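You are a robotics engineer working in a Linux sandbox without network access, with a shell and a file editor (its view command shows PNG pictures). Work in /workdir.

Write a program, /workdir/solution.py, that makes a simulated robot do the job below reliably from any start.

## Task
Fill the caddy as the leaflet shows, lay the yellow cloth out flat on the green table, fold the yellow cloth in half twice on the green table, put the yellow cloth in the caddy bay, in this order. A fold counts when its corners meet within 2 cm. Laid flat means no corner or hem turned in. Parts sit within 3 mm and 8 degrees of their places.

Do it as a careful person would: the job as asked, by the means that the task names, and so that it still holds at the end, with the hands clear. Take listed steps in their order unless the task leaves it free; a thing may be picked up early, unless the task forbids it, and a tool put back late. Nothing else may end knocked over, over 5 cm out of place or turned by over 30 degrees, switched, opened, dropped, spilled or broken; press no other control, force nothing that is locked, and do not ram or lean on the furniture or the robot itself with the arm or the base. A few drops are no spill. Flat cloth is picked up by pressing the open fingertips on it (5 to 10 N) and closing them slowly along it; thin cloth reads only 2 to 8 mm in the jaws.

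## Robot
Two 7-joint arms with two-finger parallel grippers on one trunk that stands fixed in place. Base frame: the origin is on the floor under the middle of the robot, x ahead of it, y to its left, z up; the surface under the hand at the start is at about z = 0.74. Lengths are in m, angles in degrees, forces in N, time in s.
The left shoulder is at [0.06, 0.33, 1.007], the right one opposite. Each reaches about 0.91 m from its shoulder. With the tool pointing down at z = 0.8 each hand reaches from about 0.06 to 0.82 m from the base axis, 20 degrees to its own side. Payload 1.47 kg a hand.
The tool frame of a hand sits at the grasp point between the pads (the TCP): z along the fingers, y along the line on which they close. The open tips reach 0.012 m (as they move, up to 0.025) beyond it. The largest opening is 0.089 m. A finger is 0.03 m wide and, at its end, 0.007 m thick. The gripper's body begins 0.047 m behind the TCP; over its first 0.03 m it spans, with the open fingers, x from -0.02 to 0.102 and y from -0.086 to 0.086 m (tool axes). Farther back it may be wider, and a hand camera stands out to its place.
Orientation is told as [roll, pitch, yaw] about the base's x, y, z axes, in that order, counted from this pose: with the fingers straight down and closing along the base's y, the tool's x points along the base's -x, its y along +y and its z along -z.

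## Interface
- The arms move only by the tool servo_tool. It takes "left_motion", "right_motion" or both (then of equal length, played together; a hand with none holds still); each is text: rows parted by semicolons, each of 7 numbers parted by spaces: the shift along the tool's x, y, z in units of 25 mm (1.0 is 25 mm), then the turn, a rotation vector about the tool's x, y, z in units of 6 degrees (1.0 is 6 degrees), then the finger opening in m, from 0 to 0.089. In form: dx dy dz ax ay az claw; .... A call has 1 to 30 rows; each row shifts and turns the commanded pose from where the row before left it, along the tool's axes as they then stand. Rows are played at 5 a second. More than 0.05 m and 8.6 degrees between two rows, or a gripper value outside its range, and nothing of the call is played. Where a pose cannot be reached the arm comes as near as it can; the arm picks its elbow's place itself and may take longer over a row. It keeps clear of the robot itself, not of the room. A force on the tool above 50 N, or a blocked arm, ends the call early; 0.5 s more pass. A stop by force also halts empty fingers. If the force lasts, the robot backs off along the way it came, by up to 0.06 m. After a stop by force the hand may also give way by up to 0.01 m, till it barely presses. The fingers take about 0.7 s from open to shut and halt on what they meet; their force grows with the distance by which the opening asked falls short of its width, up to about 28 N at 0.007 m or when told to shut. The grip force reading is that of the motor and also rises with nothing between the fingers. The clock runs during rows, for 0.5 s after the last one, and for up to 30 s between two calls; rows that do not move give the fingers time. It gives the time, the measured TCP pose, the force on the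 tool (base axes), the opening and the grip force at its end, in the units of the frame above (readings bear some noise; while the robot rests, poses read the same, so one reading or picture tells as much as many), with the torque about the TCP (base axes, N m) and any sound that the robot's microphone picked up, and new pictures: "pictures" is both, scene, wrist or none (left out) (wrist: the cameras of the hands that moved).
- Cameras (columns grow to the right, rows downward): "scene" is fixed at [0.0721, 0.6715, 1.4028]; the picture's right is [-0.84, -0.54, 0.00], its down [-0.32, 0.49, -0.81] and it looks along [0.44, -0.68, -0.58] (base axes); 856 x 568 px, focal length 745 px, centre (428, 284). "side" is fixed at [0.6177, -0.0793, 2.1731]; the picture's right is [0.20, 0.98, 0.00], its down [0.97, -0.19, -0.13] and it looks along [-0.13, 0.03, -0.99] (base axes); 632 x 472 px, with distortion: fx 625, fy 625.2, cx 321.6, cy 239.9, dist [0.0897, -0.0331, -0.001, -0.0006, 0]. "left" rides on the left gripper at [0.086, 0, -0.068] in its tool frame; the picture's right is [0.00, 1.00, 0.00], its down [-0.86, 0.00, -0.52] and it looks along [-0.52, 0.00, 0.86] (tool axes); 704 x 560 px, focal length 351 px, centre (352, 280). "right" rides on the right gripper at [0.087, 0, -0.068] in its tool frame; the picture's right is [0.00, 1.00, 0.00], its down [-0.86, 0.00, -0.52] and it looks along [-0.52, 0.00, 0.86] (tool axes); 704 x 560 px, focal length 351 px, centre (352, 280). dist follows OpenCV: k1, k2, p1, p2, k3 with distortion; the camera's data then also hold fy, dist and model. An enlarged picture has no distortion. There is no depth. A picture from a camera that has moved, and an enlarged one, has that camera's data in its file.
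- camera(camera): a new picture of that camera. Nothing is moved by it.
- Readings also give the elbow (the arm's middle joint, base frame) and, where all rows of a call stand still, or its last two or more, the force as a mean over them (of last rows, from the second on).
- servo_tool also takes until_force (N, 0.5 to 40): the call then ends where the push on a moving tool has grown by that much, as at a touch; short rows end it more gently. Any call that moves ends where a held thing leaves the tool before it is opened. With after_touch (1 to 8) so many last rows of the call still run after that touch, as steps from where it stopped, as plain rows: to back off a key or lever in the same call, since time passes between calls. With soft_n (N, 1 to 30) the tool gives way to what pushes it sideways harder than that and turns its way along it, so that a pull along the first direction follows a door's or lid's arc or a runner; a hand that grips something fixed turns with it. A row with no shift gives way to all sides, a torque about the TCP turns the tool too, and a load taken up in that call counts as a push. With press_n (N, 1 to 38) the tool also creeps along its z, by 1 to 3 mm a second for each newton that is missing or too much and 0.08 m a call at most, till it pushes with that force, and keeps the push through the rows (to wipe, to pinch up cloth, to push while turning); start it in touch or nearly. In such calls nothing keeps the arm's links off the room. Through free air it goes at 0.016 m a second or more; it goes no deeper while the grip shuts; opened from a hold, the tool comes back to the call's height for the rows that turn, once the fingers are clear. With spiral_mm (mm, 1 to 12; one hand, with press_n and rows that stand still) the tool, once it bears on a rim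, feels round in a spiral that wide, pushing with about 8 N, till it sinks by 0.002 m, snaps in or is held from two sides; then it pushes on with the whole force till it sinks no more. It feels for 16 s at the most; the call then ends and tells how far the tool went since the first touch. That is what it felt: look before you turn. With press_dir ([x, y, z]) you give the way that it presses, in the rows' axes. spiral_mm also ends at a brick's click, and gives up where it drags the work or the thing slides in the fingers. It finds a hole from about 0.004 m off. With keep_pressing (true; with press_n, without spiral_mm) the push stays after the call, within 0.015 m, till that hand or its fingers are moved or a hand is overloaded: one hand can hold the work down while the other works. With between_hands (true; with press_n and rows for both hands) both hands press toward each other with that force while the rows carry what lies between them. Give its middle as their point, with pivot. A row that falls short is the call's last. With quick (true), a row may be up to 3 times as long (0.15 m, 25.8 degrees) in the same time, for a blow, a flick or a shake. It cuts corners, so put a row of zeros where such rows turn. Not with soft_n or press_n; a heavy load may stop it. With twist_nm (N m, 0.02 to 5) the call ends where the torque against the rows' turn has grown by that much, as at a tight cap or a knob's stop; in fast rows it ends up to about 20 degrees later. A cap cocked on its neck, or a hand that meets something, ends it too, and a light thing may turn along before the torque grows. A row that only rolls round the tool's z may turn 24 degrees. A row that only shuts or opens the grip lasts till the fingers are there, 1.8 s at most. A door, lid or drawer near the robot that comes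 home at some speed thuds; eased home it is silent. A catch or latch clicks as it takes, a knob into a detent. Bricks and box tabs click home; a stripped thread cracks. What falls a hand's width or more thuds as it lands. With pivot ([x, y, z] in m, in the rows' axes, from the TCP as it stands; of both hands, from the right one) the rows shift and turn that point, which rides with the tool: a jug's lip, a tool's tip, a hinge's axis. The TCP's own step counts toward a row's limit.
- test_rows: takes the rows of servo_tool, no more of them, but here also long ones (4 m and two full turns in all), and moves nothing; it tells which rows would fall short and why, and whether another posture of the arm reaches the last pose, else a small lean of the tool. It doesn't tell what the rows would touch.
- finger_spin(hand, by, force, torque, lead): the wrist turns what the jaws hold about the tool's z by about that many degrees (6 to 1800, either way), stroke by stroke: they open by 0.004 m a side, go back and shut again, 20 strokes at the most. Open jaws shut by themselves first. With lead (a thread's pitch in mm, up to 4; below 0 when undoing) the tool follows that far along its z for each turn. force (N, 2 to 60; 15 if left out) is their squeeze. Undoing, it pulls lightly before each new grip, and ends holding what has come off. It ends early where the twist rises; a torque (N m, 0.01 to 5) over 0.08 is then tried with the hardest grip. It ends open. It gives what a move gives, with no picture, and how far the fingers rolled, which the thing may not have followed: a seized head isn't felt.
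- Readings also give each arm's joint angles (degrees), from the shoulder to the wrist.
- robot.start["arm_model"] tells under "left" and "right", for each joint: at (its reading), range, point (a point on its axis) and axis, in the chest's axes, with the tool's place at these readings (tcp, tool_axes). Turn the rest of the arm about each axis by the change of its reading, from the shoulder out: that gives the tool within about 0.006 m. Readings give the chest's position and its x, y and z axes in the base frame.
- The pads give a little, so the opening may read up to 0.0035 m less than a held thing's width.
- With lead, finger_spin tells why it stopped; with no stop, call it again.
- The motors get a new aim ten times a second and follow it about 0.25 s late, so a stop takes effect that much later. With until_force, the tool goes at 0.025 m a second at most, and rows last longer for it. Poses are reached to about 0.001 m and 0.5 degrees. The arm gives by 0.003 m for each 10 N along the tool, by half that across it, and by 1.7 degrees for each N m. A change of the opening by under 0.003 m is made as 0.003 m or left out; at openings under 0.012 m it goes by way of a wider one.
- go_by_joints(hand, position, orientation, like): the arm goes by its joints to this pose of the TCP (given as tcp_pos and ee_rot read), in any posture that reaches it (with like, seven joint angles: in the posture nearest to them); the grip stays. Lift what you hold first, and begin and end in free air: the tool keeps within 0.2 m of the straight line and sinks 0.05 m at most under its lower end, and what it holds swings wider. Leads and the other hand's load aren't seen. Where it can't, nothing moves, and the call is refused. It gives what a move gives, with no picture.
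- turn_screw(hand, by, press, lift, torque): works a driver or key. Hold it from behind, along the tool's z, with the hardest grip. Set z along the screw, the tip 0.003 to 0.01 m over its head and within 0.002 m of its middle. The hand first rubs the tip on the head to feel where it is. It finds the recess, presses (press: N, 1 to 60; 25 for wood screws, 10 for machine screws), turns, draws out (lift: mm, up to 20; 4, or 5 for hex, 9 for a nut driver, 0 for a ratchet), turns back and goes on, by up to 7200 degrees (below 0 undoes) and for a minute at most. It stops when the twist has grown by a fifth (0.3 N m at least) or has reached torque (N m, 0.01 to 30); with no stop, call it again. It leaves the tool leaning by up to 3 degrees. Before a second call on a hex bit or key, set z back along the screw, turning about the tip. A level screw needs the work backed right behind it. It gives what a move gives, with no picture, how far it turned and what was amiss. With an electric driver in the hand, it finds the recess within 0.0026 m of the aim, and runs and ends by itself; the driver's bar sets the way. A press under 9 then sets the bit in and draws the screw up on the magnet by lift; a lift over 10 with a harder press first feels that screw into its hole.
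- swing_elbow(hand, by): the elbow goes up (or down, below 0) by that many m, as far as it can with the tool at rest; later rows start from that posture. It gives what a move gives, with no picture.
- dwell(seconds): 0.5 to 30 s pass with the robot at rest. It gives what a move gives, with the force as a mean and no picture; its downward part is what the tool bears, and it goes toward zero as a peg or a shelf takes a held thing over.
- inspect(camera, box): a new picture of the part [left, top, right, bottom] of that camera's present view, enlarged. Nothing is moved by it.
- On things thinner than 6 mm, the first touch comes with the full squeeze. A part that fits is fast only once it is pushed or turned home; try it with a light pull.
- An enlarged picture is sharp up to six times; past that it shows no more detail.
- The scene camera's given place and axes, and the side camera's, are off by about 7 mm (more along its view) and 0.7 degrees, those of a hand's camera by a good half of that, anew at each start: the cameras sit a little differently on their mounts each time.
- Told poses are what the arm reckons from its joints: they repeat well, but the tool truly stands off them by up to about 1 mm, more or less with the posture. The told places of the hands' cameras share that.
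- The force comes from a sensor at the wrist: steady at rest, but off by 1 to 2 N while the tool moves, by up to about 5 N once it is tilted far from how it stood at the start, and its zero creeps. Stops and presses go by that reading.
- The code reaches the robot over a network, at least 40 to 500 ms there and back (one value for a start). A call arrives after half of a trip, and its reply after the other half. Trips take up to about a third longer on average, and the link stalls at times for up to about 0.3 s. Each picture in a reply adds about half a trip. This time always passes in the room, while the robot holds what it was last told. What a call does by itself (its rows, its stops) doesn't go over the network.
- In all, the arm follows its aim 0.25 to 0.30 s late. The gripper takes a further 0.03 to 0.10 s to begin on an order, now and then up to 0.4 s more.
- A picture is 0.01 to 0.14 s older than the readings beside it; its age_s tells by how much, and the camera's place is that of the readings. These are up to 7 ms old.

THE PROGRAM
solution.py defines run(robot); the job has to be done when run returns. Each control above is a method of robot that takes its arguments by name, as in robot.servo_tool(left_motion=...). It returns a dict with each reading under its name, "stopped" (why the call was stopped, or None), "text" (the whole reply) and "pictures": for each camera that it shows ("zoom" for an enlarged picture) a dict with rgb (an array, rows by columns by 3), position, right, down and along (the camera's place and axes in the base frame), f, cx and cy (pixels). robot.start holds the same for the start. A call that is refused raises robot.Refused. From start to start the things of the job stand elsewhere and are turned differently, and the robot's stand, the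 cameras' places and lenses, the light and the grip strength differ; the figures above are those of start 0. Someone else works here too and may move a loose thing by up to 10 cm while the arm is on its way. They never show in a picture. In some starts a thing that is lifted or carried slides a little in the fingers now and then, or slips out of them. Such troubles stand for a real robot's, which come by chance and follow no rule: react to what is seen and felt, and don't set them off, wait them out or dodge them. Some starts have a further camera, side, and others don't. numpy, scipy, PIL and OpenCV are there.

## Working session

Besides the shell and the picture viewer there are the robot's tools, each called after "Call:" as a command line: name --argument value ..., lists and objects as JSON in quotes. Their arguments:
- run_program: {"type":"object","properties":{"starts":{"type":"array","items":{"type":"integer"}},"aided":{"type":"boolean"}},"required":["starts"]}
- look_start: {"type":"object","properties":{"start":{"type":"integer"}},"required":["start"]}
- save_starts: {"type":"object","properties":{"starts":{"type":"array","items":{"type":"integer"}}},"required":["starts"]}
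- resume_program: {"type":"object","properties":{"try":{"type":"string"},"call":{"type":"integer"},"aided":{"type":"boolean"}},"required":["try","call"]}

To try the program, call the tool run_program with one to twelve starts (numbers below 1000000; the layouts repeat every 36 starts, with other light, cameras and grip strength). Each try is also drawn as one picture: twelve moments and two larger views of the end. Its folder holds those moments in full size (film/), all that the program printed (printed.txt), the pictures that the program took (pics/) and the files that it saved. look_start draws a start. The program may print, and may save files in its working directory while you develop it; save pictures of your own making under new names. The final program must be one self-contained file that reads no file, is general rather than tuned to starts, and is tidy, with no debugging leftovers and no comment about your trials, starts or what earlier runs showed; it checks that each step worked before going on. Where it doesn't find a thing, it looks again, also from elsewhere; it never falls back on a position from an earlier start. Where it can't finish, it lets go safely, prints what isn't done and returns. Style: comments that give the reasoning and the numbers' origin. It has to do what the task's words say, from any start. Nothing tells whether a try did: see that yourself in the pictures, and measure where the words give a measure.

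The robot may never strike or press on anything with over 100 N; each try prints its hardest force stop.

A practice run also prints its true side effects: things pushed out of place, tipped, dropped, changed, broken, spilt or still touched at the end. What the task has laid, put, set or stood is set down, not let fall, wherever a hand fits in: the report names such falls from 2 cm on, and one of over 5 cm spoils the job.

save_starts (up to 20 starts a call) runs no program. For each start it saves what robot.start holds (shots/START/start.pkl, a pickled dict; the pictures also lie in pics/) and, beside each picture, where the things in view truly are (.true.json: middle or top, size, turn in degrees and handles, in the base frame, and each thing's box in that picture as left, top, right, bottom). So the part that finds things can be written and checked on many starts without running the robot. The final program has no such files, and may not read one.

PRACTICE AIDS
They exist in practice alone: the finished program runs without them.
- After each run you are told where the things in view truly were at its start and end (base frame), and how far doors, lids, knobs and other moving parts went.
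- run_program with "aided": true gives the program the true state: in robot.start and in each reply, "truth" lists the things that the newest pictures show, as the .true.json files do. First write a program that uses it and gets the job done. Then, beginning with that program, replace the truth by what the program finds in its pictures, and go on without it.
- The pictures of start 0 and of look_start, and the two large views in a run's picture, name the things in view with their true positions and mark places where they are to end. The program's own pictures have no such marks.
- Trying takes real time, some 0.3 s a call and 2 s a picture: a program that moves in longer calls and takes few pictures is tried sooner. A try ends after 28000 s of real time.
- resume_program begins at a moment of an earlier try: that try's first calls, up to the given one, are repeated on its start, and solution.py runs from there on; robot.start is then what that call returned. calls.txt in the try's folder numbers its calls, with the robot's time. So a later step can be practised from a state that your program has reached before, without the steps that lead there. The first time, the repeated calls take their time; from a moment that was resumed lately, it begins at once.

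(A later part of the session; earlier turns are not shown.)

View /workdir/v/a.jpg

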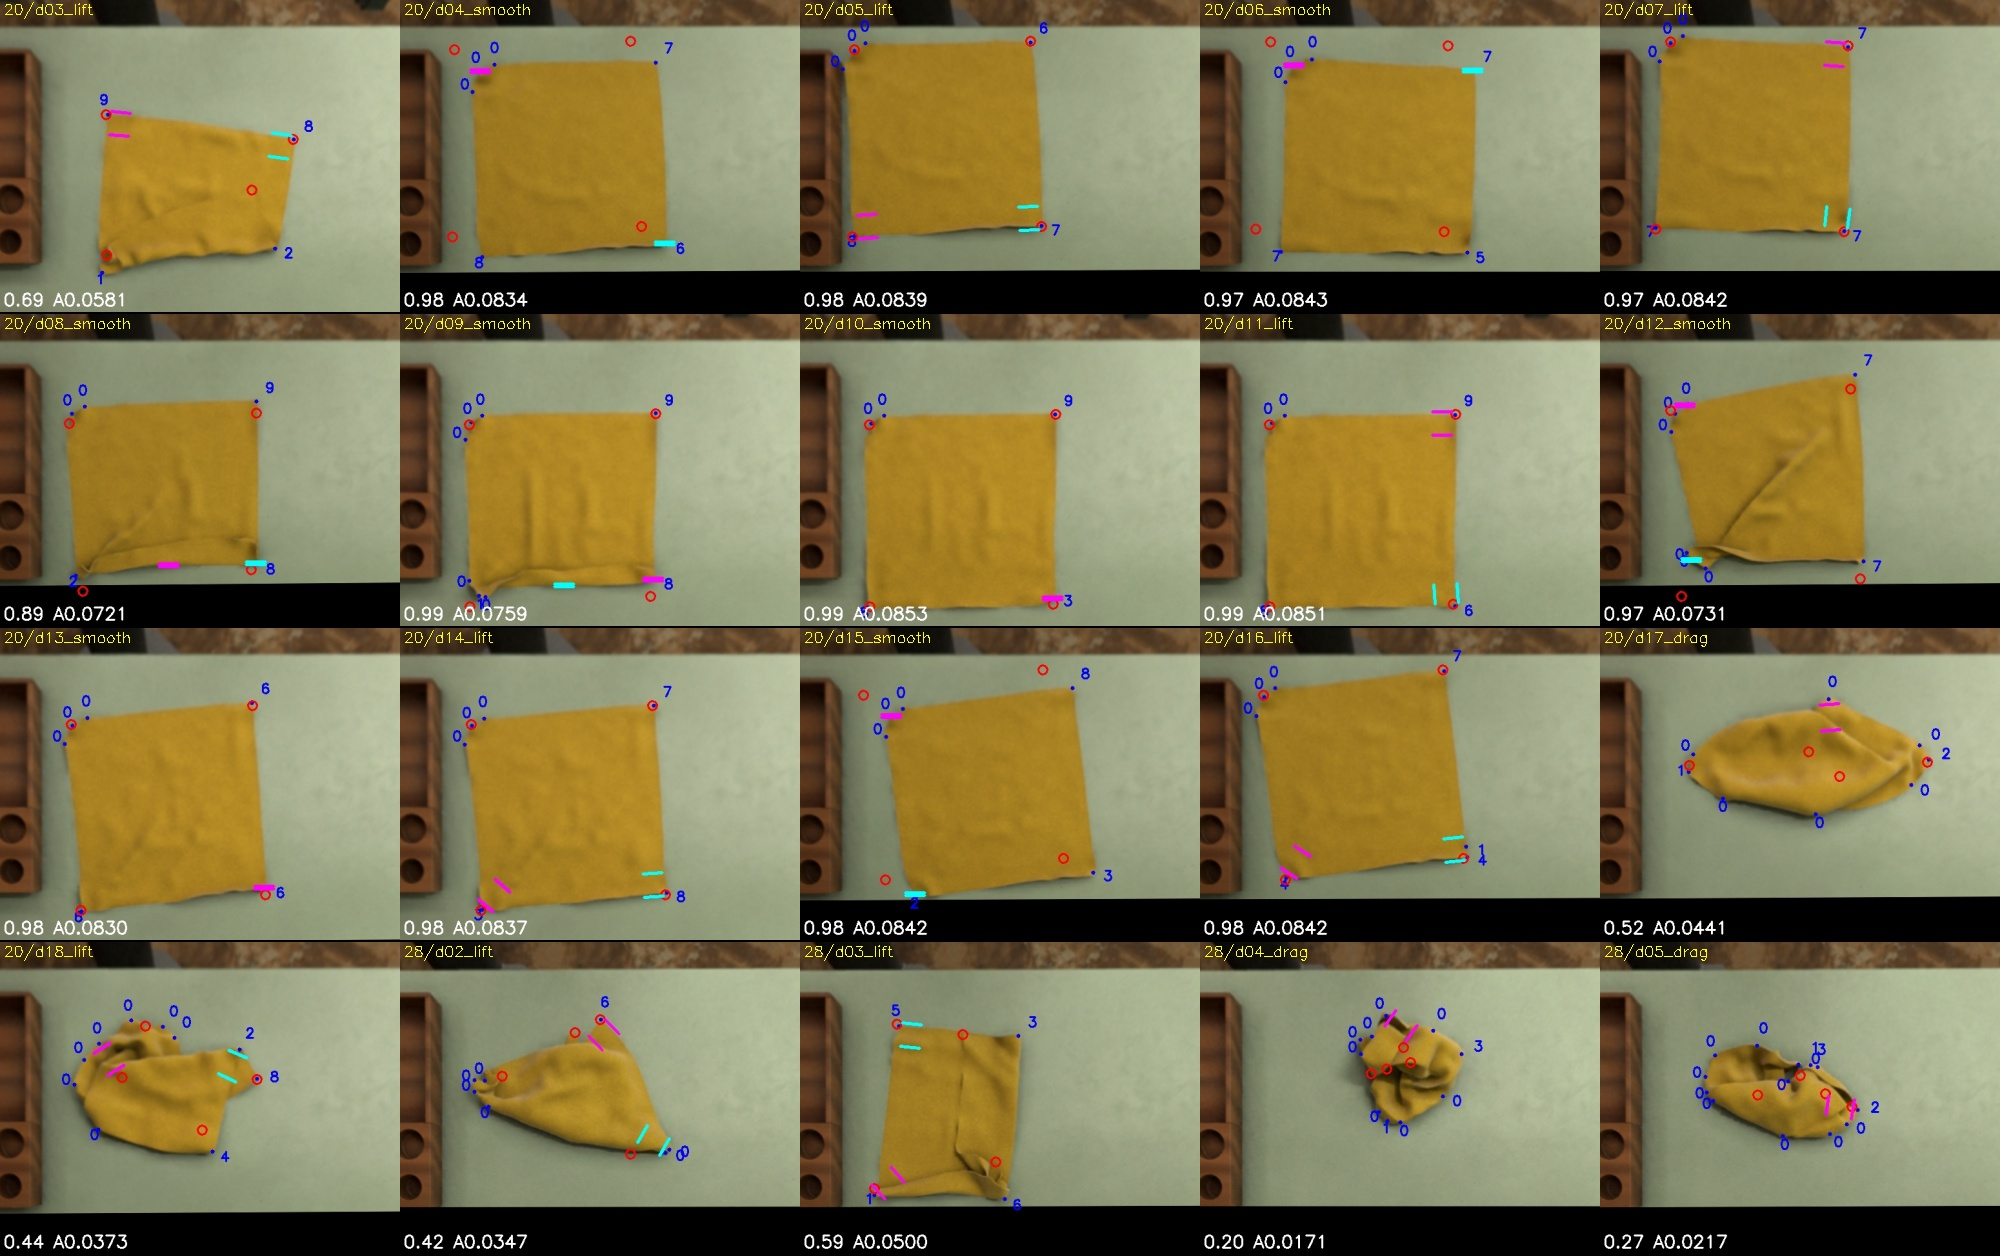

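```bash
cd /workdir; wc -l src/*.py exp*.py; cat src/10_core.py
```

```text
   314 src/10_core.py
    50 src/20_see.py
   160 src/30_caddy.py
   204 src/40_parts.py
   148 src/50_bench.py
   334 src/60_fill.py
   124 src/70_cloth.py
   515 src/80_handle.py
   300 src/85_fold.py
    93 src/dbg.py
     4 src/layouts.py
   121 exp1.py
    22 exp2.py
    10 exp3.py
    26 exp4.py
    28 exp5.py
  2453 total
from functools import cached_property
from itertools import product

import numpy as np
import cv2
from scipy.ndimage import gaussian_filter1d, map_coordinates
from scipy.optimize import least_squares, minimize
from scipy.spatial.transform import Rotation

# ---------------------------------------------------------------- the robot

TABLE = 0.74                # table height, from the task's text
TIP = 0.025                 # nearly shut fingertips reach this far beyond the TCP
WIDE = 0.089                # largest opening
SHOULDER = {"left": np.array([0.06, 0.33, 1.007]), "right": np.array([0.06, -0.33, 1.007])}
# From the arm model: upper arm and forearm together are 0.649 m long; the TCP lies
# 0.247 m beyond the wrist along the tool and 0.076 m beside it.
ARM, WRIST_BACK, WRIST_SIDE = 0.649, 0.247, 0.076
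DOWN = np.diag([-1.0, 1.0, -1.0])   # tool axes at roll, pitch and yaw 0


class Trouble(Exception):
    """A step did not go as planned; the caller looks again and decides anew."""


def unit(v):
    return np.asarray(v, float) / max(np.linalg.norm(v), 1e-9)


def heading(v):
    return np.degrees(np.arctan2(v[1], v[0]))


def towards(angle):
    return np.array([np.cos(np.radians(angle)), np.sin(np.radians(angle))])


def wrap(angle, period=360.0):
    return (angle + period / 2) % period - period / 2


def lean_matrix(lean):
    return cv2.Rodrigues(np.radians([lean[1], -lean[0], 0.0]))[0]


class Pose:
    """A TCP pose: place, yaw, and lean (the level direction in which the fingers point
    away from straight down; its length is the angle). The yaw is not wrapped, so that
    a move between two poses turns the way that the last joint has room for."""

    def __init__(self, xy, z, yaw, lean=(0.0, 0.0)):
        self.p = np.array([xy[0], xy[1], z], float)
        self.yaw = float(yaw)
        self.lean = np.array(lean, float)
        c, s = towards(yaw)
        self.axes = lean_matrix(self.lean) @ np.array([[c, -s, 0], [s, c, 0], [0, 0, 1]]) @ DOWN

    def world(self, points):
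        return self.p + np.asarray(points) @ self.axes.T

    def at(self, z):
        return Pose(self.p, z, self.yaw, self.lean)

    def shifted(self, d):
        return Pose(self.p + d, self.p[2] + d[2], self.yaw, self.lean)

    def mix(self, other, t):
        p = self.p + t * (other.p - self.p)
        return Pose(p, p[2], self.yaw + t * (other.yaw - self.yaw), self.lean + t * (other.lean - self.lean))

    def row_to(self, other, opening):
        """The servo's row, in its units of 25 mm and 6 degrees."""
        spin = Rotation.from_matrix(self.axes.T @ other.axes).as_rotvec(degrees=True)
        return [*(self.axes.T @ (other.p - self.p) / 0.025), *(spin / 6), opening]


def azimuth(hand, p):
    return heading(np.asarray(p[:2]) - SHOULDER[hand][:2])


def mid_yaw(hand, p):
    """The yaw at which the last joint is in the middle of its range."""
    return azimuth(hand, p) + (180.0 if hand == "left" else -180.0)


def yaw_choices(hand, p, yaw, period=180.0):
    """The yaws, whole periods apart, that the last joint (175 degrees each way) allows."""
    all_turns = yaw + period * np.arange(-round(720 / period), round(720 / period) + 1)
    return [y for y in all_turns if abs(y - mid_yaw(hand, p)) <= 172]


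def stretch_of(hand, pose):
    """Distance from shoulder to wrist at this pose."""
    z = pose.axes[:, 2]
    d = pose.p - WRIST_BACK * z - SHOULDER[hand]
    along = d @ z
    return np.hypot(along, np.linalg.norm(d - along * z) - WRIST_SIDE)


def reaching(hand, xy, z, yaw, spare=0.02):
    """The pose at this place with the least outward lean that brings it into reach."""
    out = towards(azimuth(hand, xy))
    for angle in range(0, 76, 3):
        pose = Pose(xy, z, yaw, angle * out)
        if stretch_of(hand, pose) <= ARM - spare:
            break
    return pose


class Arm:
    """The arm's kinematics, from the model that the robot gives at the start."""

    def __init__(self, hand, start):
        model, chest = start["arm_model"][hand], np.array(start["chest position"])
        self.hand, self.at, self.range = hand, np.array(model["at"]), np.array(model["range"])
        self.axis, self.point = [unit(a) for a in model["axis"]], np.array(model["point"]) + chest
        self.tcp, self.tool = np.array(model["tcp"]) + chest, np.array(model["tool_axes"]).T

    def forward(self, joints):
        """The TCP, the tool's axes, and a point on each joint's axis and its direction."""
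        turn, shift, points, axes = np.eye(3), np.zeros(3), [], []
        for axis, point, angle in zip(self.axis, self.point, np.radians(joints - self.at)):
            points.append(turn @ point + shift)
            axes.append(turn @ axis)
            turn = turn @ cv2.Rodrigues(axis * angle)[0]
            shift = points[-1] - turn @ point
        return turn @ self.tcp + shift, turn @ self.tool, np.array(points), np.array(axes)

    def solve(self, pose):
        """The joint angles for a pose with the elbow straight up (third joint at 0), which
        keeps it from the wall and the wrist from its ends; None if there are none."""
        if stretch_of(self.hand, pose) > ARM:
            return None
        sign = 1 if self.hand == "left" else -1
        joints = np.array([-sign * azimuth(self.hand, pose.p), 10, 0, 95, 0, 70, sign * (pose.yaw - mid_yaw(self.hand, pose.p))])
        free = np.arange(7) != 2
        for _ in range(25):
            tcp, tool, points, axes = self.forward(joints)
            miss = np.concatenate([pose.p - tcp, 0.3 * cv2.Rodrigues(pose.axes @ tool.T)[0].ravel()])
            if np.linalg.norm(miss) < 0.0005:
                # The elbow is straight at 23 degrees; near that the tool can't be steered.
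                inside = np.all(joints > self.range[:, 0] + 5) and np.all(joints < self.range[:, 1] - 5) and joints[3] > 40
                return joints if inside and abs(joints[4]) < 100 else None
            slopes = np.vstack([np.cross(axes, tcp - points).T, 0.3 * axes.T])[:, free]
            step = np.degrees(np.linalg.solve(slopes.T @ slopes + 1e-5 * np.eye(6), slopes.T @ miss))
            joints[free] += step * min(1, 25 / np.abs(step).max())
        return None


class Rig:
    """Moves in the base frame, on top of the robot's rows."""

    def __init__(self, robot):
        self.robot = robot
        self.now = dict(robot.start)
        self.arms = {h: Arm(h, robot.start) for h in SHOULDER}
        self.asked = {h: 0.0 if self.width(h) < 0.012 else self.width(h) for h in SHOULDER}
        self.aim = {h: None for h in SHOULDER}              # the commanded poses, where known
        self.mount = {h: np.zeros(6) for h in SHOULDER}     # corrections of the hand cameras

    def note(self, reply):
        self.now.update(reply)
        return reply

    @staticmethod
    def check(stopped):
        if stopped:
            raise Trouble(stopped)

    def width(self, hand):
        return self.now[hand + "_grip_width"]

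    def force(self, hand):
        return np.array(self.now[hand + "_contact_force"], float)

    def joints(self, hand):
        return np.array(self.now[hand + "_joint angles"], float)

    def pose(self, hand):
        p, joints = self.now[hand + "_tcp_pos"], self.joints(hand)
        axes = Rotation.from_euler("xyz", self.now[hand + "_ee_rot"], degrees=True).as_matrix() @ DOWN
        lean = unit(axes[:2, 2]) * np.degrees(np.arccos(np.clip(-axes[2, 2], -1, 1)))
        yaw = heading(lean_matrix(lean).T @ axes @ DOWN[:, 0])
        near = mid_yaw(hand, p) + (joints[6] if hand == "left" else -joints[6])
        return Pose(p, p[2], near + wrap(yaw - near), lean)

    def commanded(self, hand):
        """Rows count from the commanded pose. The arm rests up to 1 mm and 0.5 degrees off
        it, so the reading stands in for it only where it is not known."""
        aim = self.aim[hand]
        return aim if aim is not None and self.is_at(hand, aim, 0.002, 1.0) else self.pose(hand)

    def is_at(self, hand, pose, within=0.003, degrees=2.5):
        now = self.pose(hand)
        return (np.linalg.norm(now.p - pose.p) < within
                and np.hypot(now.yaw - pose.yaw, np.linalg.norm(now.lean - pose.lean)) < degrees)

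    def swing(self, hand, pose, joints):
        """Goes to a pose by the joints, each turning evenly to these angles. The robot refuses
        a swing that strays far from the straight line; such a one is made in three parts."""
        def attempt(position, axes, like):
            angles = Rotation.from_matrix(axes @ DOWN).as_euler("xyz", degrees=True)
            try:
                self.note(self.robot.go_by_joints(hand=hand, position=position.tolist(), orientation=angles.tolist(), like=like.tolist()))
            except self.robot.Refused:
                return "the move was refused"
            return self.now["stopped"]

        first, self.aim[hand] = self.joints(hand), pose
        stopped = attempt(pose.p, pose.axes, joints)
        if stopped == "the move was refused":
            for between in (first + (joints - first) / 3, joints - (joints - first) / 3):
                self.check(attempt(*self.arms[hand].forward(between)[:2], between))
            stopped = attempt(pose.p, pose.axes, joints)
        return stopped

    def play(self, rows, **options):
        """Plays rows of any number; tells why they were stopped, or None."""
        if "press_n" in options:
            self.aim.update({hand: None for hand in rows})
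        for i in range(0, len(next(iter(rows.values()))), 30):
            texts = {h + "_motion": ";".join(" ".join("%.5f" % v for v in row) for row in r[i:i + 30])
                     for h, r in rows.items()}
            if self.note(self.robot.servo_tool(**texts, **options))["stopped"]:
                self.aim.update({hand: None for hand in rows})
                return self.now["stopped"]
        return None

    def go(self, ways, grip=None, speed=0.22, settle=0, **options):
        """Moves one or both hands, in step, through their lists of poses."""
        ways = {h: [self.commanded(h)] + (w if isinstance(w, list) else [w]) for h, w in ways.items()}
        for hand in ways if grip is not None else ():
            self.asked[hand] = grip
        rows = {h: [] for h in ways}
        turn = 16.0 if options.get("quick") else 8.0        # degrees a row; 8.6 are allowed
        for k in range(len(next(iter(ways.values()))) - 1):
            count = max(max(np.linalg.norm(w[k + 1].p - w[k].p) / (speed / 5),
                            np.hypot(w[k + 1].yaw - w[k].yaw, np.linalg.norm(w[k + 1].lean - w[k].lean)) / turn)
                        for w in ways.values())
            count = max(1, int(np.ceil(count)))
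            for hand, w in ways.items():
                steps = [w[k].mix(w[k + 1], i / count) for i in range(count + 1)]
                rows[hand] += [a.row_to(b, self.asked[hand]) for a, b in zip(steps, steps[1:])]
        for hand in ways:
            self.aim[hand] = ways[hand][-1]
            rows[hand] += [[0] * 6 + [self.asked[hand]]] * settle
        return self.play(rows, **options)

    def glide(self, hand, stations):
        """Moves a hand and its fingers together, slowly, through these poses with their openings.
        The arm follows a row later than the fingers do, so its part comes a row earlier."""
        rows = []
        for (a, before), (b, after) in zip([(self.commanded(hand), self.asked[hand])] + stations, stations):
            count = int(np.ceil(max(np.linalg.norm(b.p - a.p) / 0.007, abs(after - before) / 0.008, 1)))
            rows += [a.mix(b, i / count).row_to(a.mix(b, (i + 1) / count), before + (after - before) * i / count) for i in range(count)]
        self.aim[hand], self.asked[hand] = stations[-1]
        return self.play({hand: rows + [[0] * 6 + [self.asked[hand]]]})

    def fingers(self, hands, openings, **options):
        """Sets the openings one after the other, with the tools at rest."""
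        for hand in hands:
            self.asked[hand] = openings[-1]
        return self.play({h: [[0] * 6 + [w] for w in openings] for h in hands}, **options)

    def look(self, hand):
        picture = self.note(self.robot.camera(camera=hand))["pictures"][hand]
        return View(picture, self.mount[hand], self.width(hand))


class View:
    """A picture with its pinhole camera, corrected by a shift and a turn in its own axes."""

    def __init__(self, picture, mount=np.zeros(6), opening=WIDE):
        self.rgb, self.opening = picture["rgb"], opening
        self.told_origin = np.array(picture["position"], float)
        told = np.column_stack([picture["right"], picture["down"], picture["along"]])
        self.told_axes = Rotation.from_matrix(told).as_matrix()
        self.lens = np.array([[picture["f"], 0, picture["cx"] - 0.5],
                              [0, picture.get("fy", picture["f"]), picture["cy"] - 0.5], [0, 0, 1]])
        if picture.get("dist") is not None:
            self.rgb = cv2.undistort(self.rgb, self.lens, np.array(picture["dist"], float))
        self.correct(mount)

    @cached_property
    def image(self):
        return balanced(self.rgb)

    @cached_property
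    def masks(self):
        return colour_masks(self.image)

    def correct(self, mount):
        self.origin = self.told_origin + self.told_axes @ mount[:3]
        self.axes = self.told_axes @ Rotation.from_rotvec(mount[3:]).as_matrix()

    def pixel(self, points):
        q = (np.asarray(points, float) - self.origin) @ self.axes @ self.lens.T
        return q[..., :2] / np.maximum(q[..., 2:], 1e-6)

    def pixel_size(self, point):
        return max((point - self.origin) @ self.axes[:, 2], 0.02) / self.lens[0, 0]

    def point(self, pixels, z):
        """Where the rays through these pixels meet the level z."""
        pixels = np.asarray(pixels, float)
        rays = np.concatenate([pixels, np.ones_like(pixels[..., :1])], -1) @ np.linalg.inv(self.lens).T @ self.axes.T
        return self.origin + rays * (z - self.origin[2]) / rays[..., 2:]

    def from_above(self, image, corner, size, z, step=0.001):
        """The image laid out on the level z: rows run along x and columns along y from the corner."""
        level = np.column_stack([[0, step, 0], [step, 0, 0], np.array([*corner, z]) - self.origin])
        shape = (int(size[1] / step), int(size[0] / step))
        return cv2.warpPerspective(image, self.lens @ self.axes.T @ level, shape,
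                                   flags=cv2.INTER_LINEAR | cv2.WARP_INVERSE_MAP)
```

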